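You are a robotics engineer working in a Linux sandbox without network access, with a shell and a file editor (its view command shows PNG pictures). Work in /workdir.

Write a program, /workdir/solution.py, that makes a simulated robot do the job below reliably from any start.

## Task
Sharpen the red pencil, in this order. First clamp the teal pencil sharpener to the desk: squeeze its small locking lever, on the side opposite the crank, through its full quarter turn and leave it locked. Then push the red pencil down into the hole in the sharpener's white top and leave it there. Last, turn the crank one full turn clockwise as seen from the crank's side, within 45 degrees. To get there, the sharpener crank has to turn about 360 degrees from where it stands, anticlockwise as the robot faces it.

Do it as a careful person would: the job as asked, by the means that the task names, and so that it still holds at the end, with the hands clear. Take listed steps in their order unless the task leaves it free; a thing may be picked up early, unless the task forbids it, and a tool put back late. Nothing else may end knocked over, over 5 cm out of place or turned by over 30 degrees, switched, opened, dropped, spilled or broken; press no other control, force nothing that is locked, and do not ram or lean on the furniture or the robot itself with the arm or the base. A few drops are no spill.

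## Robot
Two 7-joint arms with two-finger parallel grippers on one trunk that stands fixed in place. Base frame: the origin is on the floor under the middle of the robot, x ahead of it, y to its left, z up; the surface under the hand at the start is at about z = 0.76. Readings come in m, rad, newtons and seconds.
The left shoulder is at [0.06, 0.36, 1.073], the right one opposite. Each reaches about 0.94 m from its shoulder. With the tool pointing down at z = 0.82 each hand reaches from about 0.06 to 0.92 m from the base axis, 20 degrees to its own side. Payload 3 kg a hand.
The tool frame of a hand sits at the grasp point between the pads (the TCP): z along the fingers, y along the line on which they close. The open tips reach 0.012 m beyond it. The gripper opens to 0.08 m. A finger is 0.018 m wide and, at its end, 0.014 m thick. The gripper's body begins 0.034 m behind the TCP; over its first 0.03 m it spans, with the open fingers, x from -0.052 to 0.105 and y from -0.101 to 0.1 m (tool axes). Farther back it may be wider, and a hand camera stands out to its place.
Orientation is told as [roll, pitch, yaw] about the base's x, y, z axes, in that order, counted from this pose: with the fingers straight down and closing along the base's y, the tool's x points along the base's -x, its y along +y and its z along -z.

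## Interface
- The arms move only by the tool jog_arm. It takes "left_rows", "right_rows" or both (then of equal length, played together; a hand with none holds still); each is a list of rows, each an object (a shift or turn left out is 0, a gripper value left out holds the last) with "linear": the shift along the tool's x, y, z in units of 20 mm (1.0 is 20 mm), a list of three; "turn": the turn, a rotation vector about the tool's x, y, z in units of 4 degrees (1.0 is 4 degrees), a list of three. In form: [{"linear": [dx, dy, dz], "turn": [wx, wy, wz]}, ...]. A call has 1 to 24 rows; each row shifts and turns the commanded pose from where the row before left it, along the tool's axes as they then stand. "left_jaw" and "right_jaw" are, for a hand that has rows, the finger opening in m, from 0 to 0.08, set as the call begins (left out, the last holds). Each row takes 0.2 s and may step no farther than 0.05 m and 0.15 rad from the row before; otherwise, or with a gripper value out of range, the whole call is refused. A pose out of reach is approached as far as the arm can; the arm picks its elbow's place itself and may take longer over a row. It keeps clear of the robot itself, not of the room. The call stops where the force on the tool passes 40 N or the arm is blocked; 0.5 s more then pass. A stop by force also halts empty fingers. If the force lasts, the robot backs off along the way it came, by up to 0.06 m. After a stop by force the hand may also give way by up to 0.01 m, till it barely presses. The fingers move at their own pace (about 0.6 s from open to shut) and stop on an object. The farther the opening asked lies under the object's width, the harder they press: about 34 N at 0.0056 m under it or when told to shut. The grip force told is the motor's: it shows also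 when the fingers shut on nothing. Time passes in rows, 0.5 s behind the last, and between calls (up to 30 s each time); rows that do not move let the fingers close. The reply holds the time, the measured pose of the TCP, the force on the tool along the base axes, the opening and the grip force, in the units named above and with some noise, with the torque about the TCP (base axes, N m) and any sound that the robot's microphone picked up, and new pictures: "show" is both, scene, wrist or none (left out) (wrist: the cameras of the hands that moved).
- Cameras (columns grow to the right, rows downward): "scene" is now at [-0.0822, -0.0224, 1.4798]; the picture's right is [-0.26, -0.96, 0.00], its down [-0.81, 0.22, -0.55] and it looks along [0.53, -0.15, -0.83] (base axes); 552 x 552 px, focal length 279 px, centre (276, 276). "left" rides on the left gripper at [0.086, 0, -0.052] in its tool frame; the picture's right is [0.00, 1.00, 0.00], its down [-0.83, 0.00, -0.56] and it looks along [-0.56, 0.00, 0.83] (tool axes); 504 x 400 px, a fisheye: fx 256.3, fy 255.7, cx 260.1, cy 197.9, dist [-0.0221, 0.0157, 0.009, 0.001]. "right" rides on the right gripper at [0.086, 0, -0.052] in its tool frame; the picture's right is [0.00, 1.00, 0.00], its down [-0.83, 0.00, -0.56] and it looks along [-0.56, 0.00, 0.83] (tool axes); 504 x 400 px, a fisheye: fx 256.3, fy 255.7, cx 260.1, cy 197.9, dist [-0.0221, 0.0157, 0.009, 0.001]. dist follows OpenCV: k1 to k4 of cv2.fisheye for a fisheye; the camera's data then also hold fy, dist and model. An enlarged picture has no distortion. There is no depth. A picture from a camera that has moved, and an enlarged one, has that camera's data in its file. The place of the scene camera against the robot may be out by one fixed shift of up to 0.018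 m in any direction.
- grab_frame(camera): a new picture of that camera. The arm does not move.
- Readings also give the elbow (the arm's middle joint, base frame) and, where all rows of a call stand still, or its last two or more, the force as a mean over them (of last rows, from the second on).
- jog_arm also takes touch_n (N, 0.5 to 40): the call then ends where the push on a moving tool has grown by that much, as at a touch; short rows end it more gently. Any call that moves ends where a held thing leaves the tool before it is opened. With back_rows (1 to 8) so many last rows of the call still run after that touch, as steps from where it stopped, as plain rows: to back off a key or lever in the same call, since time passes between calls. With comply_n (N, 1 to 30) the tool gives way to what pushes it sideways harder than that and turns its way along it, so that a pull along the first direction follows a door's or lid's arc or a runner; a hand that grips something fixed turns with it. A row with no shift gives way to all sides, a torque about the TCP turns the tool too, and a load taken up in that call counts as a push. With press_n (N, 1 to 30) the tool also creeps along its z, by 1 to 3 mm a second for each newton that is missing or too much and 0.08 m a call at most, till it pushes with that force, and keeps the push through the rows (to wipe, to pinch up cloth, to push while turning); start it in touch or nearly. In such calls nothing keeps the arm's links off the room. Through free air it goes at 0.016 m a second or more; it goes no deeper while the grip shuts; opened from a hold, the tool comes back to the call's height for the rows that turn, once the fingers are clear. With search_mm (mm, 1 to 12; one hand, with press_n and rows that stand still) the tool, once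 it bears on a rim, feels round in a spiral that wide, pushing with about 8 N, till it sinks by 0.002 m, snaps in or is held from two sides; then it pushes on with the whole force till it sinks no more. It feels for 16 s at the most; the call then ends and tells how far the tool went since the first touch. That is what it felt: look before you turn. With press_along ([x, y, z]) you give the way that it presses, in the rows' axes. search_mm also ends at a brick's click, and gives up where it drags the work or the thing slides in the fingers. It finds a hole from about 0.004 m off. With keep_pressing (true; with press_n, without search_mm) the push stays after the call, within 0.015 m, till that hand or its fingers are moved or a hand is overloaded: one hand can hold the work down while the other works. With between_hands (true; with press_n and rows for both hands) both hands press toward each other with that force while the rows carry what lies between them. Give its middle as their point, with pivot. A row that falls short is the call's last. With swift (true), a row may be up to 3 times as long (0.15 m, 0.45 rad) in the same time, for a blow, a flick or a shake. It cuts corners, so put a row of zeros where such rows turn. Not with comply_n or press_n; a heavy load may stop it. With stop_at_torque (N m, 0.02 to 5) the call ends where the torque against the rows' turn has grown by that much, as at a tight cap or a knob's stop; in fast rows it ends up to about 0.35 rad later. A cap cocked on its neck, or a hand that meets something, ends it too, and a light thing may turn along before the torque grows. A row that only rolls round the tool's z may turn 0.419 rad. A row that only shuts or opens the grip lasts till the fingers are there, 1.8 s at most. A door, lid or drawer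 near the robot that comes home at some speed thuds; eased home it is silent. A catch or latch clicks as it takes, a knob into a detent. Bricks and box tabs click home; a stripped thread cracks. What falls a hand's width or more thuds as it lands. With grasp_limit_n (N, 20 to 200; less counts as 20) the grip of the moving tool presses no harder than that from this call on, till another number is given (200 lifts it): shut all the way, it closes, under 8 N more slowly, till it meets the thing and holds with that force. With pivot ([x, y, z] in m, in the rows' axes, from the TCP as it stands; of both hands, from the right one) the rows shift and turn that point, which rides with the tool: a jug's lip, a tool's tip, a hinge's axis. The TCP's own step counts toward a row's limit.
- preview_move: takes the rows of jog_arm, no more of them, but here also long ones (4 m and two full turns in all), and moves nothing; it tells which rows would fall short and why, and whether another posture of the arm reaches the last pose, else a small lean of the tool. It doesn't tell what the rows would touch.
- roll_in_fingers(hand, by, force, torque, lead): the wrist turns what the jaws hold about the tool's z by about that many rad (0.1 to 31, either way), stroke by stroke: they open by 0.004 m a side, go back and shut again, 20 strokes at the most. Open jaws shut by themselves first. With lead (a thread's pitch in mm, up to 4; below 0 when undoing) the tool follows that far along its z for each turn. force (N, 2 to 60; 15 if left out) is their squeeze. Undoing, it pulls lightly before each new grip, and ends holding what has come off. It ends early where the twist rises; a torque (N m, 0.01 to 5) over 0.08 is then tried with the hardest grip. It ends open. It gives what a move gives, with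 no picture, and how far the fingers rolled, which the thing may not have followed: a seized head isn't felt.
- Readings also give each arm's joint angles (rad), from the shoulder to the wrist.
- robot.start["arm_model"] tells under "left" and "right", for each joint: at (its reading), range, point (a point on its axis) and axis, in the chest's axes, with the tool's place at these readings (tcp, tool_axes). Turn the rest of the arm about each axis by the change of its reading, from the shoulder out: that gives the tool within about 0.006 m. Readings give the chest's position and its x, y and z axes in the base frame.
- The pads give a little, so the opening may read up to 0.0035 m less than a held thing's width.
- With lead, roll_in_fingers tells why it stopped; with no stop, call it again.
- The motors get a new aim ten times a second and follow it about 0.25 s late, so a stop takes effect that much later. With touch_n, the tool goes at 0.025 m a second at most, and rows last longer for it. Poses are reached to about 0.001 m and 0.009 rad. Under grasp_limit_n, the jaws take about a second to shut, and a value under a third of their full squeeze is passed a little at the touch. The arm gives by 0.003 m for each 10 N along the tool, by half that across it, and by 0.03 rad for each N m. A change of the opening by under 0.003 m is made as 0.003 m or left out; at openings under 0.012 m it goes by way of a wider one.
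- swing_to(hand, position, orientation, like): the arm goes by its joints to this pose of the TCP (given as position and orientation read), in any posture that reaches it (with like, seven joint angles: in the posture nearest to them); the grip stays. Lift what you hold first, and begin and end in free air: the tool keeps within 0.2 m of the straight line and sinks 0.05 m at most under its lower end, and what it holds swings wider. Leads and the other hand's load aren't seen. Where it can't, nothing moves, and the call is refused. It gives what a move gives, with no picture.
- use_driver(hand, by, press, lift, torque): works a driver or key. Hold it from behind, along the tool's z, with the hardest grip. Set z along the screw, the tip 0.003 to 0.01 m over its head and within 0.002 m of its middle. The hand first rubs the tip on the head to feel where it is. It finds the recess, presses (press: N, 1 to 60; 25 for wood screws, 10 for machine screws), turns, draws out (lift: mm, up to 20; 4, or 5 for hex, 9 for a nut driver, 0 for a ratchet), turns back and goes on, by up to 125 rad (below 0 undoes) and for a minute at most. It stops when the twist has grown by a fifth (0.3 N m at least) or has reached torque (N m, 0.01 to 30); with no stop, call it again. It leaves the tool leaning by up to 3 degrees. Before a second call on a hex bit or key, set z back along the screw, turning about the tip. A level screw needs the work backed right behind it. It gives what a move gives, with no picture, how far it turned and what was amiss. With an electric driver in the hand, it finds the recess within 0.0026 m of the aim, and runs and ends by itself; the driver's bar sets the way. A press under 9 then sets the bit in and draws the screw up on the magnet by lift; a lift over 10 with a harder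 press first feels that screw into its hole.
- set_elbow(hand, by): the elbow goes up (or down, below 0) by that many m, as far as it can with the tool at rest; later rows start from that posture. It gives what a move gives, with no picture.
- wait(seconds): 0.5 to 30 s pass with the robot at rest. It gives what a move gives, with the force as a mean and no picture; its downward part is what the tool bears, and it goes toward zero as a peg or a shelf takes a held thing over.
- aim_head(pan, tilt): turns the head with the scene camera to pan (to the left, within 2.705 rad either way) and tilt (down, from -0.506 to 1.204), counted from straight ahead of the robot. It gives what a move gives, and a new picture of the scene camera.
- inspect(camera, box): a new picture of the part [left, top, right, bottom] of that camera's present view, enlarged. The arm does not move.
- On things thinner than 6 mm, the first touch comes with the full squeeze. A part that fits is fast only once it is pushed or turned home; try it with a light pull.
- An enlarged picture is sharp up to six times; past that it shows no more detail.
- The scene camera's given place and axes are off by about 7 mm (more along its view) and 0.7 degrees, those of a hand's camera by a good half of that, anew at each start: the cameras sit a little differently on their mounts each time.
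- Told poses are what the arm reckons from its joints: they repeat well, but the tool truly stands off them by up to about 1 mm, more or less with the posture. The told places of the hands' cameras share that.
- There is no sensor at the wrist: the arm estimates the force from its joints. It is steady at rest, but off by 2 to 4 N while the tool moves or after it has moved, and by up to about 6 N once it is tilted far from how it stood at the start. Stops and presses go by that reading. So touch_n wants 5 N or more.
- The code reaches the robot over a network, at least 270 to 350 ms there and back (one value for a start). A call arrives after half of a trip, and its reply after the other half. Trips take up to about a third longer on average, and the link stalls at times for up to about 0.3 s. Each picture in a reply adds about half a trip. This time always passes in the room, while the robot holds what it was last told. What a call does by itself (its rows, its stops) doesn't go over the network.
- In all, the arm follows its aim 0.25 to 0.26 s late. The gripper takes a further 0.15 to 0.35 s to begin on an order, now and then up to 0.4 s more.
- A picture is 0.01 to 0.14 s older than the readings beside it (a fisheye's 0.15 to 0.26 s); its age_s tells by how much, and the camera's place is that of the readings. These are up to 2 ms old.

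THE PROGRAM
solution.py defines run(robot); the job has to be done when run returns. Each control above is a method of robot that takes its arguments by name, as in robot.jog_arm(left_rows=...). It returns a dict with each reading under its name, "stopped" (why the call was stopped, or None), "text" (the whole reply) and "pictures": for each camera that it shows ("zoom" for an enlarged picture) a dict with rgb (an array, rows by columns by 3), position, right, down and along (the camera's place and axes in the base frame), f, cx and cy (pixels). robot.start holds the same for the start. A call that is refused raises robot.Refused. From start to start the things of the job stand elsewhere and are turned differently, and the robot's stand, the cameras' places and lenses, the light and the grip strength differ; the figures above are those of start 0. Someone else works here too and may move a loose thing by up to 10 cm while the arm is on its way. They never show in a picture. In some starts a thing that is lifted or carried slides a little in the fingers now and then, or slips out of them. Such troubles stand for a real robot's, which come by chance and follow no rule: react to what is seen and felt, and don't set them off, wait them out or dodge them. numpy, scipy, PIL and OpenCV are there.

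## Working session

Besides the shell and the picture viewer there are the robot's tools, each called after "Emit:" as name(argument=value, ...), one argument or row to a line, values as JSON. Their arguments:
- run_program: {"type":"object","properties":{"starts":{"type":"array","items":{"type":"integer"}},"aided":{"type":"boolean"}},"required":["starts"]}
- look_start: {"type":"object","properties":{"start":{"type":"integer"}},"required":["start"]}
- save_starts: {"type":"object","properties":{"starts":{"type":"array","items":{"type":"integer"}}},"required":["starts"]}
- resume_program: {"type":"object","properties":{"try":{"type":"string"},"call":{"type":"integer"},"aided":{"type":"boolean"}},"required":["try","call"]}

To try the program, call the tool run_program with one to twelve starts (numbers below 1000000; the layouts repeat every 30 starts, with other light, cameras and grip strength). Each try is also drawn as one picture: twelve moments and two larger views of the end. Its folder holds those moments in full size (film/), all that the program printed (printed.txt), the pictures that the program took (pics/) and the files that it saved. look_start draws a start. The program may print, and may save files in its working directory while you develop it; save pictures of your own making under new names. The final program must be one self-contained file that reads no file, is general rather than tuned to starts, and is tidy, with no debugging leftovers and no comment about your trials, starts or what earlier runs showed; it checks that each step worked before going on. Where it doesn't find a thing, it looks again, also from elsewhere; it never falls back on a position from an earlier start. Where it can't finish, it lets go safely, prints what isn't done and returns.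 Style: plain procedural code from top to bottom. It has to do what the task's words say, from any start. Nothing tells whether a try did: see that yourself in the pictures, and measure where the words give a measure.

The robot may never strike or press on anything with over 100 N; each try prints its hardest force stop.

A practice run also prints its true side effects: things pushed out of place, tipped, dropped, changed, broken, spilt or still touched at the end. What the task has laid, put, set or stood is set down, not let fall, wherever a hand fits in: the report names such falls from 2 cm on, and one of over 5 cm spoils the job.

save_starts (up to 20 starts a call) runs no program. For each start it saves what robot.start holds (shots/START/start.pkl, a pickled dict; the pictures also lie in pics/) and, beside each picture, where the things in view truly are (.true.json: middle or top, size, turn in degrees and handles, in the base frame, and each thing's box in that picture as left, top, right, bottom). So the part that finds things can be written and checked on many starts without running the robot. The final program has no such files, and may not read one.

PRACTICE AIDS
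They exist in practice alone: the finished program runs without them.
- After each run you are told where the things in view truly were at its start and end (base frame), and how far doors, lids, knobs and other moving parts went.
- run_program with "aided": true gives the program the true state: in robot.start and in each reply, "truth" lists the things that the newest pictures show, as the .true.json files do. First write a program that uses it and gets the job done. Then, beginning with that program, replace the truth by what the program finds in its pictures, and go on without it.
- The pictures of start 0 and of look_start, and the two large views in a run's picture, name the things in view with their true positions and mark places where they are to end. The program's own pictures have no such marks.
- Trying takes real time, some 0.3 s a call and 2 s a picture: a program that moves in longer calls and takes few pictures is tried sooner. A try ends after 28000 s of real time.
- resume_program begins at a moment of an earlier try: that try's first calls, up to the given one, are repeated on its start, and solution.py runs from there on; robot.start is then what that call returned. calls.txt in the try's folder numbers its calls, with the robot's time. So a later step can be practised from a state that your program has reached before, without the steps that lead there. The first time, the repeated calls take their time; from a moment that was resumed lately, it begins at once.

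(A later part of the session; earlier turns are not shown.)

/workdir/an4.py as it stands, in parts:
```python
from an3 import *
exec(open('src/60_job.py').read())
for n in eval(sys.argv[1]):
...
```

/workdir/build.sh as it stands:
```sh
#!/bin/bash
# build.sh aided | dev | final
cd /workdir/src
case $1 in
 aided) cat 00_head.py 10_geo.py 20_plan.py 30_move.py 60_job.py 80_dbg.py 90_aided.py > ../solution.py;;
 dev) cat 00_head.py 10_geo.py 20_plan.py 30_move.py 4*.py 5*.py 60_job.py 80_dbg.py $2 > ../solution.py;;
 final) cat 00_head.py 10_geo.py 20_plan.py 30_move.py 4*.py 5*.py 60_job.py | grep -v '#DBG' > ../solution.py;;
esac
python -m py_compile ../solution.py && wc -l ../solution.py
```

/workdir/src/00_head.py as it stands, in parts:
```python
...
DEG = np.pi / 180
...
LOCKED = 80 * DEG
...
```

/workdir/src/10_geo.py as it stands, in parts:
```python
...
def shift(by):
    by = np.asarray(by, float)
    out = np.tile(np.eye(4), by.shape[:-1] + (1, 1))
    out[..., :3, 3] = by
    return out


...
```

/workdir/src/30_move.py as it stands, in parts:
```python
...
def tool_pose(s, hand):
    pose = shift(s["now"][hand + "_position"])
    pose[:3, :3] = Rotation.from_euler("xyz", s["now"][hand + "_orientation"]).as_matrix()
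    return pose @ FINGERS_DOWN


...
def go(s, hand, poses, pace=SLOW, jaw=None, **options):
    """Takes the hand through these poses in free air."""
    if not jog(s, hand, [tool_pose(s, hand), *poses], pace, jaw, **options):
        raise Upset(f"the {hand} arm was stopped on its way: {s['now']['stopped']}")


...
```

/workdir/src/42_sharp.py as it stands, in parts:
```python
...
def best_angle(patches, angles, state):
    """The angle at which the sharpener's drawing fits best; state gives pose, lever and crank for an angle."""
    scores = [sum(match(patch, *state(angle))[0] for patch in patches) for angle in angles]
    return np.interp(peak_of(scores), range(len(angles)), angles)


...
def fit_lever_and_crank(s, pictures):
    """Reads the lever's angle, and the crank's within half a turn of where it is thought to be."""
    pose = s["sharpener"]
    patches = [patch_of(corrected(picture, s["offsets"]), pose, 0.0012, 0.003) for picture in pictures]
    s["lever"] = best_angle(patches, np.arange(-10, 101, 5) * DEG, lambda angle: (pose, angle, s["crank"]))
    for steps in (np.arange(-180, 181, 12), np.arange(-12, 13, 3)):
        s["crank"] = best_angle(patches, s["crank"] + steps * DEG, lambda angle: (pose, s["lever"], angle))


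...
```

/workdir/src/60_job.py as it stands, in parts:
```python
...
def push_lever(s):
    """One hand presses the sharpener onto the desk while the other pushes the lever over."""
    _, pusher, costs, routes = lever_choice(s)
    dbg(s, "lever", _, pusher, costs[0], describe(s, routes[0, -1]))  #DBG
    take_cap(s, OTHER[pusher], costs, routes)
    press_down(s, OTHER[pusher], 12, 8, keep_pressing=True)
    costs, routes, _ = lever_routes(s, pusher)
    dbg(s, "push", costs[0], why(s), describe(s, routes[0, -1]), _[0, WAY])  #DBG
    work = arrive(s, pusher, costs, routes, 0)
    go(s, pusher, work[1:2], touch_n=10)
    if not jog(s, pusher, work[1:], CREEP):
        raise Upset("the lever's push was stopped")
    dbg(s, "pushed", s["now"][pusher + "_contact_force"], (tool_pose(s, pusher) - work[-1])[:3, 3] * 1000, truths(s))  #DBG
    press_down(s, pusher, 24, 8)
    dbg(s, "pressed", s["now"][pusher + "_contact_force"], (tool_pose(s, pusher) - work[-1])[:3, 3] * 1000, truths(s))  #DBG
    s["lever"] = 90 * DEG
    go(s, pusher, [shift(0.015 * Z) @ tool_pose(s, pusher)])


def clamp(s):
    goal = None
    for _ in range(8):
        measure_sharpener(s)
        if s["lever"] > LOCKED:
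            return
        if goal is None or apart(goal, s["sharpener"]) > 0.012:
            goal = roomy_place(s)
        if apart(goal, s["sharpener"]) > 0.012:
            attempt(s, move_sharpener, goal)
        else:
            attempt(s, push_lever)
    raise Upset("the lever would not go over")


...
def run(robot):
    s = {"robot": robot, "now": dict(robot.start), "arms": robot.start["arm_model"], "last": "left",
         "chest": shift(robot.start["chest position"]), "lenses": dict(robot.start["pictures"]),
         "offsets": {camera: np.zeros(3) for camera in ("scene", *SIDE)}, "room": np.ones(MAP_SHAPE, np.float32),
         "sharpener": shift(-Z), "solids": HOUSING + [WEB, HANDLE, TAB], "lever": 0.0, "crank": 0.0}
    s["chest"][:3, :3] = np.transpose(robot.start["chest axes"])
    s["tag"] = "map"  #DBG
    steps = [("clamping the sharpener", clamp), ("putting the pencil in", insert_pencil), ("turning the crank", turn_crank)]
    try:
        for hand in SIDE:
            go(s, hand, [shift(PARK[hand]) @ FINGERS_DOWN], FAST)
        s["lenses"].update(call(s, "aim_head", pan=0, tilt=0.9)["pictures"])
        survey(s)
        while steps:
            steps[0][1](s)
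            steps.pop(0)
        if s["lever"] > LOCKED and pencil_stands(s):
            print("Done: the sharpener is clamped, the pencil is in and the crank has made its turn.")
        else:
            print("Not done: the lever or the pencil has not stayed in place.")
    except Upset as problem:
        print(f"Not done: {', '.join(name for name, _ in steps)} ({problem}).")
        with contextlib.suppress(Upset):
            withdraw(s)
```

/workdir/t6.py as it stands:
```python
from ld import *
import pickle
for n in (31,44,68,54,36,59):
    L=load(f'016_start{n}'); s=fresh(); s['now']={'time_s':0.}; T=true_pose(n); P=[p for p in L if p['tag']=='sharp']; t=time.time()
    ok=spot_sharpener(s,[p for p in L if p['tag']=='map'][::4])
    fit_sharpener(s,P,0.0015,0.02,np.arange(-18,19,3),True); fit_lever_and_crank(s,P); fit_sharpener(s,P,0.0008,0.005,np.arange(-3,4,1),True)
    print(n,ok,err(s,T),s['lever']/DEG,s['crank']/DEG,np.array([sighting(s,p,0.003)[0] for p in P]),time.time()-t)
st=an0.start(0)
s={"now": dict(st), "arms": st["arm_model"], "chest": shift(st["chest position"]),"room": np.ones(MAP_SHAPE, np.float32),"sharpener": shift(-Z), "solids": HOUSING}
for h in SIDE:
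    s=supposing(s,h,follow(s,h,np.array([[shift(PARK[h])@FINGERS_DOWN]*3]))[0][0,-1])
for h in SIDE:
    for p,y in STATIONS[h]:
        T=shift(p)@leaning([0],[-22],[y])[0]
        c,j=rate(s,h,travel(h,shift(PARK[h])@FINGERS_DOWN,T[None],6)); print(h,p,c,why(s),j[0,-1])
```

View /workdir/v/a.png

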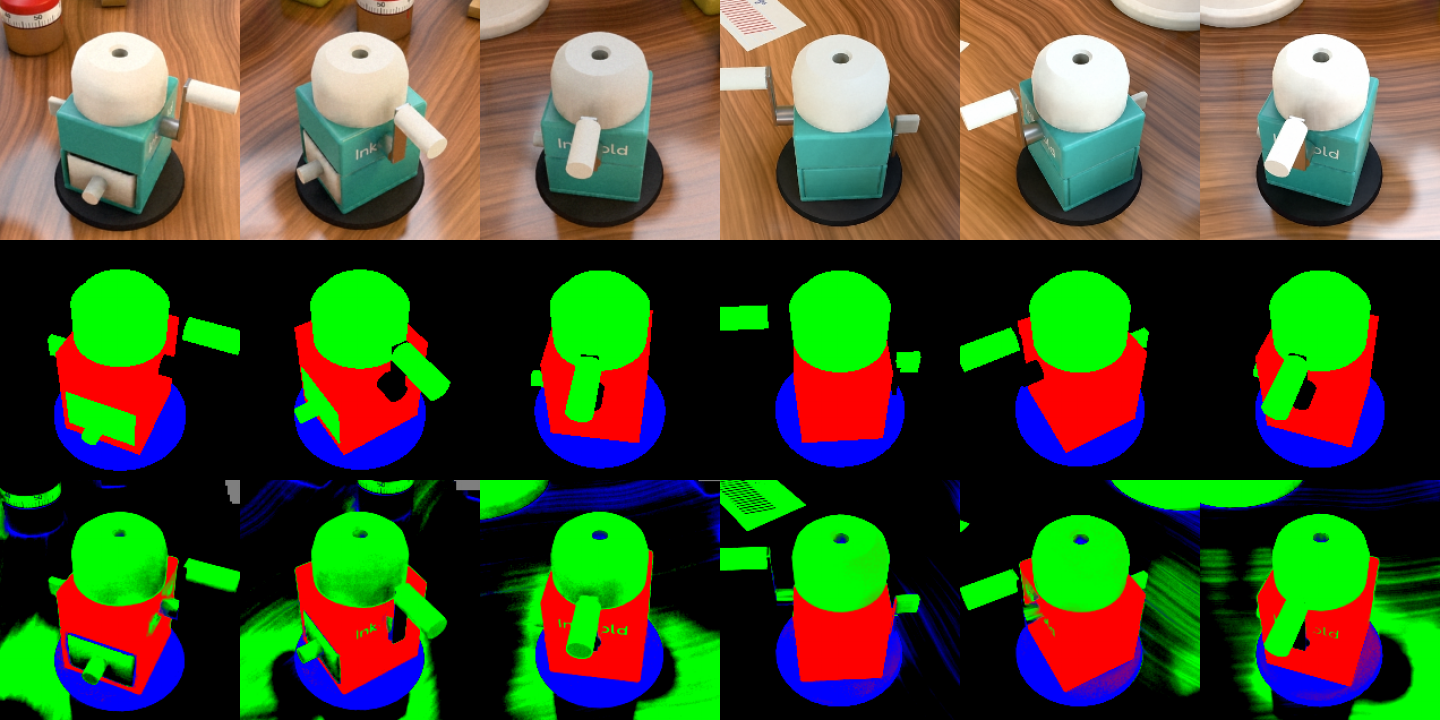

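```bash
cd /workdir && python - <<'E'
def sub(f,a,b):
    t=open(f).read(); assert t.count(a)==1,(f,a,t.count(a)); open(f,'w').write(t.replace(a,b))
sub('src/42_sharp.py','''    """Reads the lever's angle, and the crank's within half a turn of where it is thought to be."""
''','''    """Reads the lever's angle, and the crank's within half a turn of where it is thought to be.

    Only small white things count, so that glare or paper is not taken for the tab or the handle.
    """
''')
sub('src/42_sharp.py','''    s["lever"] = best_angle(''','''    for patch in patches:
        white = np.maximum(patch["classes"][..., 1], 0)
        patch["classes"][..., 1] = 2 * cv2.morphologyEx(white, cv2.MORPH_TOPHAT, cv2.getStructuringElement(cv2.MORPH_ELLIPSE, (21, 21)))
    s["lever"] = best_angle(''')
sub('src/60_job.py','''    s["lever"] = 90 * DEG
    go(s, pusher, [shift(0.015 * Z) @ tool_pose(s, pusher)])
''','''    s["felt home"] = -0.007 < tool_pose(s, pusher)[2, 3] - work[-1, 2, 3] < 0.001
    s["lever"] = 90 * DEG
    go(s, pusher, [shift(0.015 * Z) @ tool_pose(s, pusher)])
''')
sub('src/60_job.py','''        if s["lever"] > LOCKED:
            return
''','''        if s["lever"] > LOCKED and s["felt home"]:
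            return
''')
sub('src/60_job.py','"lever": 0.0, "crank": 0.0}','"lever": 0.0, "crank": 0.0, "felt home": False}')
E
sed -i '/^st=an0/,$d' t6.py; python t6.py | grep -v spot; ./build.sh dev
```

```text
31 True [-0.52  0.29  0.5 ] -1.0406136512756348 0.4517712593078613 [0.78 0.83 0.87 0.86 0.87 0.82] 6.508655071258545
44 True [-0.04  0.08  0.35] -2.032073140144348 0.7991094589233398 [0.7  0.76 0.81 0.82 0.79 0.77] 6.843254804611206
68 True [ 0.12 -0.24 -0.31] -0.9729552268981935 1.192906379699707 [0.81 0.79 0.72 0.71 0.67 0.65] 7.507836103439331
54 True [ 1.13 -0.08  0.27] 1.3951575756072998 -0.5321087837219236 [0.73 0.73 0.77 0.8  0.77 0.74] 6.930817127227783
36 True [ 0.16  0.33 -0.58] 0.5921483039855957 0.8078141212463379 [0.78 0.8  0.8  0.72 0.74 0.81] 6.748788595199585
59 True [0.09 0.57 0.3 ] 0.4068636894226074 -2.5385577678680424 [0.75 0.76 0.76 0.75 0.79 0.82] 7.105222702026367
1313 ../solution.py
```

Emit:
run_program(
  starts=[4,14,29,2],
  aided=true,
)

```text
start 4: the program ran to its end; ended at 457 s after 221 calls; force stops 0; side effects: none; picture: runs/017_start4/film.png
truly, at the start (base frame, m): suction lever middle [0.6, 0.195, 0.803], turned to 0.0 degrees (shut 0.0, open 90.0); coloured pencil middle [0.423, 0.178, 0.763], turned 107.0 degrees; sharpener hole top [0.6, 0.15, 0.845], turned 0.0 degrees; sharpener crank middle [0.6, 0.098, 0.851], turned to 0.0 degrees (shut 0.0, open 360.0); the mystery of the old mill cover middle [0.462, 0.518, 0.804], turned to -0.0 degrees (shut 0.0, open 178.0); paperback book middle [0.462, 0.518, 0.799], turned -49.0 degrees; hattie and the kite cover middle [0.46, 0.516, 0.794], turned to -0.0 degrees (shut 0.0, open 178.0); paperback book middle [0.46, 0.516, 0.787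], turned -49.0 degrees; paperback book middle [0.46, 0.516, 0.778], turned -49.0 degrees; puzzle club cover middle [0.459, 0.515, 0.775], turned to -0.0 degrees (shut 0.0, open 178.0); paperback book middle [0.459, 0.515, 0.772], turned -48.0 degrees; the lilac summer cover middle [0.458, 0.514, 0.769], turned to -0.0 degrees (shut 0.0, open 178.0); tied bunch of flowers middle [0.326, 0.708, 0.993], turned 0.0 degrees; paperback book middle [0.457, 0.514, 0.764], turned -49.0 degrees; scribbled card middle [0.6, 0.31, 0.76], its own corners [[0.544, 0.359, 0.76], [0.583, 0.238, 0.76], [0.656, 0.261, 0.76], [0.617, 0.382, 0.76]], 100% lying open; pencil sharpener middle [0.6, 0.15, 0.82], turned 0.0 degrees
truly, at the end (base frame, m): suction lever middle [0.576, 0.195, 0.782], turned to 90.0 degrees (shut 0.0, open 90.0); coloured pencil middle [0.602, 0.152, 0.919], turned -153.0 degrees; sharpener hole top [0.598, 0.15, 0.845], turned 0.0 degrees; sharpener crank middle [0.595, 0.098, 0.85], turned to 354.2 degrees (shut 0.0, open 360.0); coloured pencil middle [0.38, -0.451, 0.763], turned 90.0 degrees; coloured pencil middle [0.45, -0.401, 0.763], turned 90.0 degrees; the mystery of the old mill cover middle [0.462, 0.518, 0.804], turned to -0.0 degrees (shut 0.0, open 178.0); paperback book middle [0.462, 0.518, 0.799], turned -49.0 degrees; hattie and the kite cover middle [0.46, 0.516, 0.794], turned to -0.0 degrees (shut 0.0, open 178.0); notepad middle [0.56, -0.44, 0.764], turned -88.0 degrees; paperback book middle [0.46, 0.516, 0.787], turned -49.0 degrees; pencil sharpener middle [0.597, 0.15, 0.82], turned 0.0 degrees; paperback book middle [0.46, 0.516, 0.778], turned -49.0 degrees; felt board eraser middle [0.555, -0.56, 0.776], turned 8.0 degrees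; puzzle club cover middle [0.459, 0.515, 0.775], turned to -0.0 degrees (shut 0.0, open 178.0); paperback book middle [0.459, 0.515, 0.772], turned -48.0 degrees
truly, parts that move: suction lever turns from 0 (shut) to 90 (open) degrees: 0 at the start, 0 to 90 on the way, 90 at the end; sharpener crank turns from 0 (shut) to 360 (open) degrees: 0 at the start, -2.4 to 354.3 on the way, 354.2 at the end; the mystery of the old mill cover turns from 0 (shut) to 178 (open) degrees: -0 at the start, -0 to -0 on the way, -0 at the end; hattie and the kite cover turns from 0 (shut) to 178 (open) degrees: -0 at the start, -0 to -0 on the way, -0 at the end; puzzle club cover turns from 0 (shut) to 178 (open) degrees: -0 at the start, -0 to -0 on the way, -0 at the end; the lilac summer cover turns from 0 (shut) to 178 (open) degrees: -0 at the start, -0 to -0 on the way, -0 at the end; dial turns from 0 (shut) to 355 (open) degrees: 0 at the start, 0 to 0 on the way, 0 at the end; winding key turns from 0 (shut) to 1440 (open) degrees: -0 at the start, -0 to -0 on the way, -0 at the end
.4, 2.9, 10.6] [([0.598, 0.149, 0.919], -74.0, 90)]
269 park left [0.01 0.06 0.11 0.17 0.22]
274 over hole scene 0.7478345 [-10.42  13.    -7.55] 117.5 117
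274 stands [-0.1   0.44 -5.15] 0.117 [([0.595, 0.153, 0.919], -49.0, 92)]
274 crank right False 0.008625 
283 arrived right [ 0.62  0.52  0.02  1.87  0.38  0.56 -1.24] [ 0.88 -0.82  0.55]
292 stroke z[-0.29  0.06 -0.95] yaw90 0.0008319  0.0133 0.0134 [-3.2, 1.2, 4.3] [90.0, 26.2, ([0.598, 0.15, 0.82], 0.0, 0)]
301 stroke z[-0.17  0.18 -0.97] yaw90 0.08016  0.0131 0.0131 [-3.2, 0.3, 4.6] [90.0, 56.0, ([0.598, 0.15, 0.82], 0.0, 0)]
313 stroke z[-0.62 -0.01 -0.79] yaw90 0.1556  0.0135 0.0135 [1.7, 1.6, 6.0] [90.0, 85.9, ([0.598, 0.15, 0.82], 0.0, 0)]
323 stroke z[-0.52  0.22 -0.83] yaw90 0.2335  0.0135 0.0135 [4.0, -0.7, 3.8] [90.0, 115.0, ([0.598, 0.15, 0.82], 0.0, 0)]
334 stroke z[-0.41  0.17 -0.9 ] yaw90 0.1385  0.0134 0.0134 [4.1, 1.0, 1.4] [90.0, 145.3, ([0.597, 0.15, 0.82], 0.0, 0)]
343 stroke z[-0.41  0.07 -0.91] yaw90 0.07844  0.0134 0.0135 [5.3, -1.0, 2.1] [90.0, 177.4, ([0.597, 0.15, 0.82], 0.0, 0)]
352 stroke z[-0.41  0.05 -0.91] yaw90 0.04076  0.0135 0.0135 [4.9, -1.0, -0.4] [90.0, 206.6, ([0.597, 0.15, 0.82], 0.0, 0)]
360 stroke z[-0.41 -0.08 -0.91] yaw90 0.01041  0.0134 0.0134 [2.5, 1.3, -1.6] [90.0, 236.2, ([0.597, 0.15, 0.82], -1.0, 0)]
371 stroke z[-0.41 -0.01 -0.91] yaw90 0.1288  0.0133 0.0133 [0.2, -1.2, -3.8] [90.0, 265.6, ([0.597, 0.15, 0.82], -1.0, 0)]
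380 stroke z[-0.41 -0.24 -0.88] yaw90 0.07392  0.0133 0.0133 [-1.0, 0.0, -0.4] [90.0, 296.1, ([0.597, 0.15, 0.82], 0.0, 0)]
391 stroke z[-0.62 -0.26 -0.74] yaw90 0.1521  0.0134 0.0134 [-2.9, -0.5, 1.6] [90.0, 324.7, ([0.597, 0.15, 0.82], 0.0, 0)]
400 stroke z[-0.62 -0.34 -0.71] yaw90 0.07973  0.0135 0.0135 [-4.3, 1.6, 7.0] [90.0, 354.2, ([0.597, 0.15, 0.82], 0.0, 0)]
407 park right [0.32 3.88 0.32 0.16 0.6 ]
422 park left [0.03 0.06 0.14 0.89 0.39]
435 park right [0.12 0.95 0.24 0.65 0.65]
441 measured [597.52 149.39] err [-0.48 -0.61 -0.69] lever 90.05 crank 353.8 q [0.76 0.76 0.77 0.72 0.69 0.7 ] [90.0, 354.2] [-0.48  1.61 -0.07  2.56 -0.27  2.03]
441 over hole scene 0.7539431 [-10.33  13.38  -7.37] 128 127.5
441 stands [ 0.1  -0.44 -4.74] 0.1275 [([0.602, 0.152, 0.919], -153.0, 94)]
452 park left [0.04 0.08 0.19 0.85 0.4 ]
456 over hole left 0.7812106 [0.23 0.63 0.64] 116 115.5
456 stands [ 0.28 -0.49 -2.75] 0.1155 [([0.602, 0.152, 0.919], -153.0, 94)]
Done: the sharpener is clamped, the pencil is in and the crank has made its turn.

start 14: the program ran to its end; ended at 741 s after 234 calls; force stops 0; side effects: none; picture: runs/017_start14/film.png
truly, at the start (base frame, m): suction lever middle [0.668, 0.003, 0.803], turned to 0.0 degrees (shut 0.0, open 90.0); coloured pencil middle [0.288, -0.11, 0.763], turned -114.0 degrees; sharpener hole top [0.625, 0.016, 0.845], turned -107.0 degrees; sharpener crank middle [0.575, 0.031, 0.851], turned to 0.0 degrees (shut 0.0, open 360.0); pencil sharpener middle [0.625, 0.016, 0.82], turned -107.0 degrees; scribbled card middle [0.6, 0.26, 0.76], its own corners [[0.544, 0.309, 0.76], [0.583, 0.188, 0.76], [0.656, 0.211, 0.76], [0.617, 0.332, 0.76]], 100% lying open; dial middle [0.74, -0.16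, 0.808], turned to 0.0 degrees (shut 0.0, open 355.0); the mystery of the old mill cover middle [0.462, 0.468, 0.804], turned to -0.0 degrees (shut 0.0, open 178.0); rubber stamp middle [0.67, -0.27, 0.799], turned -78.0 degrees; paperback book middle [0.462, 0.468, 0.799], turned -49.0 degrees; shavings tray middle [0.628, 0.027, 0.789], turned -107.0 degrees; hattie and the kite cover middle [0.46, 0.466, 0.794], turned to -0.0 degrees (shut 0.0, open 178.0); paperback book middle [0.46, 0.466, 0.787], turned -49.0 degrees; paperback book middle [0.46, 0.466, 0.778], turned -49.0 degrees; puzzle club cover middle [0.459, 0.465, 0.775], turned to -0.0 degrees (shut 0.0, open 178.0); reading timer middle [0.74, -0.16, 0.777], turned -90.0 degrees
truly, at the end (base frame, m): suction lever middle [0.668, 0.003, 0.803], turned to 0.0 degrees (shut 0.0, open 90.0); coloured pencil middle [0.288, -0.11, 0.763], turned -114.0 degrees; sharpener hole top [0.625, 0.016, 0.845], turned -107.0 degrees; sharpener crank middle [0.575, 0.031, 0.851], turned to 0.0 degrees (shut 0.0, open 360.0); the mystery of the old mill cover middle [0.462, 0.468, 0.804], turned to -0.0 degrees (shut 0.0, open 178.0); coloured pencil middle [0.45, -0.451, 0.763], turned 90.0 degrees; paperback book middle [0.462, 0.468, 0.799], turned -49.0 degrees; coloured pencil middle [0.38, -0.501, 0.763], turned 90.0 degrees; hattie and the kite cover middle [0.46, 0.466, 0.794], turned to -0.0 degrees (shut 0.0, open 178.0); tied bunch of flowers middle [0.326, 0.658, 0.993], turned 0.0 degrees; paperback book middle [0.46, 0.466, 0.787], turned -49.0 degrees; paperback book middle [0.46, 0.466, 0.778], turned -49.0 degrees; puzzle club cover middle [0.459, 0.465, 0.775], turned to -0.0 degrees (shut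 0.0, open 178.0); paperback book middle [0.459, 0.465, 0.772], turned -48.0 degrees; the lilac summer cover middle [0.458, 0.464, 0.769], turned to -0.0 degrees (shut 0.0, open 178.0); paperback book middle [0.457, 0.464, 0.764], turned -49.0 degrees
truly, parts that move: suction lever turns from 0 (shut) to 90 (open) degrees: 0 at the start, 0 to 0 on the way, 0 at the end; sharpener crank turns from 0 (shut) to 360 (open) degrees: 0 at the start, 0 to 0 on the way, 0 at the end; dial turns from 0 (shut) to 355 (open) degrees: 0 at the start, 0 to 0 on the way, 0 at the end; the mystery of the old mill cover turns from 0 (shut) to 178 (open) degrees: -0 at the start, -0 to -0 on the way, -0 at the end; hattie and the kite cover turns from 0 (shut) to 178 (open) degrees: -0 at the start, -0 to -0 on the way, -0 at the end; puzzle club cover turns from 0 (shut) to 178 (open) degrees: -0 at the start, -0 to -0 on the way, -0 at the end; the lilac summer cover turns from 0 (shut) to 178 (open) degrees: -0 at the start, -0 to -0 on the way, -0 at the end; winding key turns from 0 (shut) to 1440 (open) degrees: -0 at the start, -0 to -0 on the way, -0 at the end
1.66 2.97 4.75 2.25]
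428 move left 0.7234 z[-0.26 -0.   -0.97] yaw164
474 arrived left [ 1.04  0.44 -0.49  2.03  0.25  0.48 -3.02] [0.69 0.25 0.54]
474 stayed 0.3914567 [-0.2  -2.16 -0.15]
Setback: the sharpener is no longer where it was
477 park left [0.01 0.06 0.11 0.17 0.21]
493 park left [0.01 0.06 0.11 0.29 0.22]
496 swing left [ 0.85 -0.9  -0.55  2.59 -0.42  1.38  0.57] [ 0.22 -0.75 -0.05  2.62 -0.04  1.28  0.19]
508 park right [0.03 0.06 0.12 0.3  0.26]
513 swing right [ 0.25 -0.81 -0.36  2.62 -0.26  1.3   0.07] [-0.15 -0.75 -0.03  2.61 -0.02  1.27 -0.17]
515 measured [625.51  16.52] err [0.51 0.52 0.84] lever 0.4977 crank -1.117 q [0.68 0.71 0.67 0.8  0.8  0.81] [0.0, 0.0] [ 0.71  2.05  0.81  3.37 -4.13  2.62]
515 places [4.7  2.25 4.82 2.79 2.17 4.6  1.66 2.97 4.72 2.24]
515 move left 0.7234 z[-0.26  0.   -0.97] yaw164
561 arrived left [ 0.69  0.39 -0.13  2.04 -0.04  0.46 -2.81] [-0.3   0.06  0.44]
561 stayed 0.40275407 [-0.31 -2.03 -0.1 ]
Setback: the sharpener is no longer where it was
564 park left [0.01 0.06 0.11 0.17 0.21]
580 park left [0.01 0.06 0.11 0.28 0.22]
592 park right [0.03 0.06 0.12 0.31 0.26]
598 measured [625.44  16.59] err [0.44 0.59 0.83] lever -0.3331 crank -0.8575 q [0.69 0.71 0.68 0.79 0.79 0.81] [0.0, 0.0] [ 0.83  2.15  0.72  3.27 -4.08  3.15]
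598 places [4.68 2.25 4.83 2.79 2.17 4.61 1.67 2.97 4.75 2.25]
598 move left 0.7238 z[-0.26 -0.   -0.97] yaw164
643 arrived left [ 1.05  0.45 -0.5   2.03  0.27  0.48 -3.03] [-0.32 -0.41 -0.46]
643 stayed 0.3973558 [-0.18 -2.15 -0.15]
Setback: the sharpener is no longer where it was
646 park left [0.01 0.06 0.11 0.17 0.21]
662 park left [0.01 0.06 0.11 0.3  0.22]
666 swing left [ 0.87 -0.9  -0.56  2.59 -0.44  1.39  0.57] [ 0.22 -0.75 -0.06  2.62 -0.04  1.28  0.19]
677 park right [0.03 0.06 0.12 0.3  0.26]
682 swing right [ 0.57 -0.92 -0.59  2.59 -0.47  1.39  0.26] [-0.11 -0.75 -0.06  2.61 -0.04  1.27 -0.14]
684 measured [625.28  16.62] err [0.28 0.62 0.86] lever 0.284 crank -1.028 q [0.66 0.74 0.72 0.8  0.79 0.81] [0.0, 0.0] [ 0.78  2.02  0.64  3.31 -3.76  2.88]
684 places [4.69 2.25 4.82 2.79 2.17 4.6  1.66 2.97 4.72 2.24]
684 move left 0.7232 z[-0.26  0.   -0.97] yaw164
730 arrived left [ 0.7   0.39 -0.14  2.04 -0.05  0.46 -2.8 ] [-0.56 -0.03 -0.36]
730 stayed 0.42245528 [-0.02 -2.06 -0.19]
Setback: the sharpener is no longer where it was
733 park left [0.01 0.06 0.11 0.18 0.21]
Not done: clamping the sharpener, putting the pencil in, turning the crank (the lever would not go over).

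start 29: the program ran to its end; ended at 591 s after 276 calls; force stops 0; side effects: none; picture: runs/017_start29/film.png
truly, at the start (base frame, m): suction lever middle [0.604, 0.039, 0.803], turned to 0.0 degrees (shut 0.0, open 90.0); coloured pencil middle [0.406, -0.091, 0.763], turned -128.0 degrees; sharpener hole top [0.649, 0.038, 0.845], turned 89.0 degrees; sharpener crank middle [0.701, 0.037, 0.851], turned to 0.0 degrees (shut 0.0, open 360.0); pencil sharpener middle [0.649, 0.038, 0.82], turned 89.0 degrees; scribbled card middle [0.6, 0.26, 0.76], its own corners [[0.544, 0.309, 0.76], [0.583, 0.188, 0.76], [0.656, 0.211, 0.76], [0.617, 0.332, 0.76]], 100% lying open; shavings tray middle [0.649, 0.027, 0.789], turned 89.0 degrees; reading record card middle [0.56, -0.345, 0.76], turned -90.0 degrees; rubber stamp middle [0.67, -0.27, 0.799], turned -78.0 degrees; the mystery of the old mill cover middle [0.462, 0.468, 0.804], turned to -0.0 degrees (shut 0.0, open 178.0); paperback book middle [0.462, 0.468, 0.799], turned -49.0 degrees; hattie and the kite cover middle [0.46, 0.466, 0.794], turned to -0.0 degrees (shut 0.0, open 178.0); coloured pencil middle [0.45, -0.451, 0.763], turned 90.0 degrees; paperback book middle [0.46, 0.466, 0.787], turned -49.0 degrees; paperback book middle [0.46, 0.466, 0.778], turned -49.0 degrees; puzzle club cover middle [0.459, 0.465, 0.775], turned to -0.0 degrees (shut 0.0, open 178.0)
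truly, at the end (base frame, m): suction lever middle [0.567, 0.016, 0.782], turned to 90.0 degrees (shut 0.0, open 90.0); coloured pencil middle [0.607, 0.036, 0.919], turned 23.0 degrees; sharpener hole top [0.612, 0.038, 0.845], turned 91.0 degrees; sharpener crank middle [0.664, 0.034, 0.85], turned to 348.9 degrees (shut 0.0, open 360.0); the mystery of the old mill cover middle [0.462, 0.468, 0.804], turned to -0.0 degrees (shut 0.0, open 178.0); coloured pencil middle [0.45, -0.451, 0.763], turned 90.0 degrees; paperback book middle [0.462, 0.468, 0.799], turned -49.0 degrees; coloured pencil middle [0.38, -0.501, 0.763], turned 90.0 degrees; hattie and the kite cover middle [0.46, 0.466, 0.794], turned to -0.0 degrees (shut 0.0, open 178.0); tied bunch of flowers middle [0.326, 0.658, 0.993], turned 0.0 degrees; paperback book middle [0.46, 0.466, 0.787], turned -49.0 degrees; paperback book middle [0.46, 0.466, 0.778], turned -49.0 degrees; puzzle club cover middle [0.459, 0.465, 0.775], turned to -0.0 degrees (shut 0.0, open 178.0); paperback book middle [0.459, 0.465, 0.772], turned -48.0 degrees; the lilac summer cover middle [0.458, 0.464, 0.769], turned to -0.0 degrees (shut 0.0, open 178.0); paperback book middle [0.457, 0.464, 0.764], turned -49.0 degrees
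truly, parts that move: suction lever turns from 0 (shut) to 90 (open) degrees: 0 at the start, 0 to 90 on the way, 90 at the end; sharpener crank turns from 0 (shut) to 360 (open) degrees: 0 at the start, 0 to 349.1 on the way, 348.9 at the end; the mystery of the old mill cover turns from 0 (shut) to 178 (open) degrees: -0 at the start, -0 to -0 on the way, -0 at the end; hattie and the kite cover turns from 0 (shut) to 178 (open) degrees: -0 at the start, -0 to -0 on the way, -0 at the end; puzzle club cover turns from 0 (shut) to 178 (open) degrees: -0 at the start, -0 to -0 on the way, -0 at the end; the lilac summer cover turns from 0 (shut) to 178 (open) degrees: -0 at the start, -0 to -0 on the way, -0 at the end; winding key turns from 0 (shut) to 1440 (open) degrees: -0 at the start, -0 to -0 on the way, -0 at the end; music box lid turns from 0 (shut) to 100 (open) degrees: -0 at the start, -0 to -0 on the way, -0 at the end
.02  1.27  0.13]
418 over hole scene 0.70885694 [  1.81 -15.94   0.96] 114 113.5
418 stands [-0.01  0.11 -7.24] 0.1135 [([0.611, 0.035, 0.919], 84.0, 88)]
418 crank left False 0.0527 
429 arrived left [ 0.42  0.7   0.01  1.51  0.25  0.91 -2.87] [ 0.59 -0.29 -0.23]
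437 stroke z[-0.05 -0.2  -0.98] yaw-180 0.004096  0.013 0.013 [1.0, -4.3, -2.3] [90.0, 28.5, ([0.612, 0.037, 0.82], 90.0, 0)]
446 stroke z[-0.17 -0.08 -0.98] yaw-180 0.08168  0.0132 0.0132 [0.8, -3.0, 1.4] [90.0, 57.4, ([0.612, 0.037, 0.82], 90.0, 0)]
456 stroke z[-0.29 -0.01 -0.96] yaw-180 0.1744  0.0132 0.0132 [-0.4, -1.0, 0.3] [90.0, 89.6, ([0.612, 0.037, 0.82], 90.0, 0)]
467 stroke z[-0.29 -0.01 -0.96] yaw-180 0.9687 shpB0.4 room0.3 0.0132 0.0132 [2.6, -0.4, 2.6] [90.0, 119.1, ([0.612, 0.037, 0.82], 90.0, 0)]
478 stroke z[-0.41  0.17 -0.9 ] yaw-180 1.852 elb0.2 shpB0.5 room0.7 roomB0.3 0.0135 0.0135 [-0.2, 0.5, -1.3] [90.0, 147.3, ([0.612, 0.037, 0.82], 90.0, 0)]
486 stroke z[-0.41 -0.17 -0.9 ] yaw-180 1.234 shpB0.3 room0.8 0.0135 0.0135 [-3.0, 2.9, -0.1] [90.0, 176.7, ([0.612, 0.037, 0.82], 90.0, 0)]
494 stroke z[-0.41 -0.18 -0.9 ] yaw-180 1.237 shpB0.5 room0.7 0.0135 0.0135 [1.1, 1.0, -4.7] [90.0, 206.6, ([0.612, 0.037, 0.82], 90.0, 0)]
504 stroke z[-0.41 -0.07 -0.91] yaw-180 0.6722 elb0.2 shpB0.4 0.0135 0.0135 [1.8, 0.0, -5.0] [90.0, 237.0, ([0.612, 0.037, 0.82], 90.0, 0)]
513 stroke z[-0.41 -0.25 -0.88] yaw-180 1.145 lim0.2 desk0.7 0.0132 0.0132 [-4.0, -2.5, -5.8] [90.0, 266.9, ([0.612, 0.037, 0.82], 90.0, 0)]
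522 stroke z[-0.41 -0.24 -0.88] yaw-180 0.4679 lim0.2 0.0132 0.0132 [0.0, -2.2, -4.9] [90.0, 296.0, ([0.612, 0.037, 0.82], 90.0, 0)]
532 stroke z[-0.41 -0.3  -0.86] yaw-180 0.3024  0.0132 0.0132 [3.0, -4.0, -3.2] [90.0, 323.3, ([0.612, 0.037, 0.82], 90.0, 0)]
540 stroke z[-0.29 -0.42 -0.86] yaw-180 0.1459  0.0132 0.0132 [-0.6, -6.1, 5.6] [90.0, 349.0, ([0.612, 0.038, 0.82], 91.0, 0)]
547 park left [0.01 0.26 0.25 0.66 2.24]
564 park left [0.01 0.06 0.11 0.43 0.23]
576 park right [0.03 0.06 0.13 0.33 0.27]
582 swing right [ 0.26 -0.8  -0.36  2.61 -0.26  1.31  0.07] [-0.15 -0.75 -0.03  2.62 -0.02  1.27 -0.16]
584 measured [611.36  37.62] err [-0.64 -0.38 -0.69] lever 89.77 crank 351.2 q [0.79 0.84 0.77 0.73 0.77 0.83] [90.0, 348.9] [-0.96  0.09 -0.79  3.27 -1.72  2.23]
584 over hole scene 0.7202091 [  1.93 -16.14   1.08] 107 106.5
584 stands [-0.07  1.19 -7.73] 0.1065 [([0.607, 0.036, 0.919], 23.0, 87)]
Done: the sharpener is clamped, the pencil is in and the crank has made its turn.

start 2: the program ran to its end; ended at 723 s after 318 calls; force stops 1, the hardest at 42 N; side effects: none; picture: runs/017_start2/film.png
truly, at the start (base frame, m): suction lever middle [0.631, 0.045, 0.803], turned to 0.0 degrees (shut 0.0, open 90.0); coloured pencil middle [0.328, -0.179, 0.763], turned 156.0 degrees; sharpener hole top [0.637, 0.089, 0.845], turned 173.0 degrees; sharpener crank middle [0.644, 0.141, 0.851], turned to 0.0 degrees (shut 0.0, open 360.0); pencil sharpener middle [0.637, 0.089, 0.82], turned 173.0 degrees; rubber stamp middle [0.67, -0.22, 0.799], turned -78.0 degrees; dial middle [0.74, -0.11, 0.808], turned to 0.0 degrees (shut 0.0, open 355.0); scribbled card middle [0.6, 0.31, 0.76], its own corners [[0.544, 0.359, 0.76], [0.583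, 0.238, 0.76], [0.656, 0.261, 0.76], [0.617, 0.382, 0.76]], 100% lying open; reading timer middle [0.74, -0.11, 0.777], turned -90.0 degrees; reading record card middle [0.56, -0.295, 0.76], turned -90.0 degrees
truly, at the end (base frame, m): suction lever middle [0.657, 0.044, 0.782], turned to 90.0 degrees (shut 0.0, open 90.0); coloured pencil middle [0.33, -0.178, 0.763], turned 155.0 degrees; sharpener hole top [0.641, 0.09, 0.845], turned 174.0 degrees; sharpener crank middle [0.646, 0.142, 0.851], turned to -0.1 degrees (shut 0.0, open 360.0); coloured pencil middle [0.38, -0.451, 0.763], turned 90.0 degrees; coloured pencil middle [0.45, -0.401, 0.763], turned 90.0 degrees; the mystery of the old mill cover middle [0.462, 0.518, 0.804], turned to -0.0 degrees (shut 0.0, open 178.0); paperback book middle [0.462, 0.518, 0.799], turned -49.0 degrees; hattie and the kite cover middle [0.46, 0.516, 0.794], turned to -0.0 degrees (shut 0.0, open 178.0); paperback book middle [0.46, 0.516, 0.787], turned -49.0 degrees; notepad middle [0.56, -0.44, 0.764], turned -88.0 degrees; paperback book middle [0.46, 0.516, 0.778], turned -49.0 degrees; puzzle club cover middle [0.459, 0.515, 0.775], turned to -0.0 degrees (shut 0.0, open 178.0); felt board eraser middle [0.555, -0.56, 0.776], turned 8.0 degrees; paperback book middle [0.459, 0.515, 0.772], turned -48.0 degrees; the lilac summer cover middle [0.458, 0.514, 0.769], turned to -0.0 degrees (shut 0.0, open 178.0)
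truly, parts that move: suction lever turns from 0 (shut) to 90 (open) degrees: 0 at the start, 0 to 90 on the way, 90 at the end; sharpener crank turns from 0 (shut) to 360 (open) degrees: 0 at the start, -0.1 to 0 on the way, -0.1 at the end; dial turns from 0 (shut) to 355 (open) degrees: 0 at the start, 0 to 0 on the way, 0 at the end; the mystery of the old mill cover turns from 0 (shut) to 178 (open) degrees: -0 at the start, -0 to -0 on the way, -0 at the end; hattie and the kite cover turns from 0 (shut) to 178 (open) degrees: -0 at the start, -0 to -0 on the way, -0 at the end; puzzle club cover turns from 0 (shut) to 178 (open) degrees: -0 at the start, -0 to -0 on the way, -0 at the end; the lilac summer cover turns from 0 (shut) to 178 (open) degrees: -0 at the start, -0 to -0 on the way, -0 at the end; winding key turns from 0 (shut) to 1440 (open) degrees: -0 at the start, -0 to -0 on the way, -0 at the end
.3 heard: thud
591 stopped left stopped in row 13 (left hand): the held thing left the tool; the commanded pose is now the measured one [0.3, -1.2, 0.6]
Setback: the left arm was stopped on its way: stopped in row 13 (left hand): the held thing left the tool; the commanded pose is now the measured one
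594 park left [0.01 0.06 0.11 0.16 0.21]
599 over hole scene 0.83190745 [-1.4   5.09 -0.81] 61 60.5
603 park left [0.04 0.06 0.18 0.82 0.29]
606 over hole left 0.84056675 [0.88 0.74 1.34] 62.5 62
610 park left [0.01 0.06 0.11 0.21 0.31]
613 over hole left 0.83549297 [ 0.67 -0.61  1.11] 24.5 73
613 guess scene 28.144423 [ 398.5  -156.75]
619 close right 0 95.77027 [-1.43  0.58 -0.4 ] [(136.5, np.float64(136.0)), -95.77027130126953]
619 park right [ 0.26  0.15  0.52 45.96  0.91]
623 pick left -0.04 0.01435  | 0 
623 pick right -0.04 0.5425 lim0.5 | 0.07728 
623 pick left 0.04 0.3472 lim0.3 | 0.05791 
623 pick right 0.04 0.1758 lim0.2 | 0.02395 
633 arrived left [ 0.56  0.49  0.4   1.98 -0.29  0.72 -1.12] [ 0.26 -0.16 -0.5 ]
633 hover [ 0.02 -0.06  0.02] [(131.5, np.float64(131.0)), -94.88179016113281]
638 down [0.1  0.68 0.2 ]
642 picked 0.0065
644 insert 0  z[-0.97  0.25 -0.  ] yaw70
655 arrived left [-0.17  0.66  0.3   1.67  1.25  1.66  0.85] [ 0.41  0.63 -0.7 ]
655 over hole scene 0.83398587 [-1.37  4.95 -0.8 ] 103 134
655 held scene [  0.32   1.65  -1.01  15.33 -13.  ] model [  4.53  13.09   0.31   0.1  -13.  ]
662 park right [0.09 0.09 0.21 0.49 0.34]
667 over hole right 0.81475013 [-0.5   0.73 -0.69] 78.5 81.5
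667 held right [-16.65 -47.13   0.63   0.33 -13.  ] model [  5.53  13.09   0.31   0.1  -13.  ]
671 park right [0.08 0.07 0.18 0.81 0.41]
676 over hole right 0.8507292 [-0.51 -0.13 -0.59] 41.5 41
676 held right None model [  5.53  13.09   0.31   0.1  -13.  ]
691 arrived left [ 0.65  0.57  0.45  1.87 -0.34  0.78 -2.29] [-0.45 -0.63 -0.3 ]
696 stopped left stopped in row 13 (left hand): the force on the tool changed by as much as was asked; the commanded pose now lies on the row's line, as far along as the tool got [-1.2, 0.3, 0.3]
Setback: the pencil in the fingers is not to be seen
700 park left [0.06 0.08 0.19 0.47 0.3 ]
708 over hole scene 0.83209074 [-1.38  5.   -0.8 ] 61.5 61
712 park left [0.04 0.06 0.18 0.82 0.29]
716 over hole left 0.84284717 [0.92 1.14 1.52] 65 64.5
720 park left [0.01 0.06 0.11 0.21 0.31]
723 over hole left 0.8369206 [ 0.43 -0.48  0.82] 25.5 72
Not done: putting the pencil in, turning the crank (the pencil would not go in).
```

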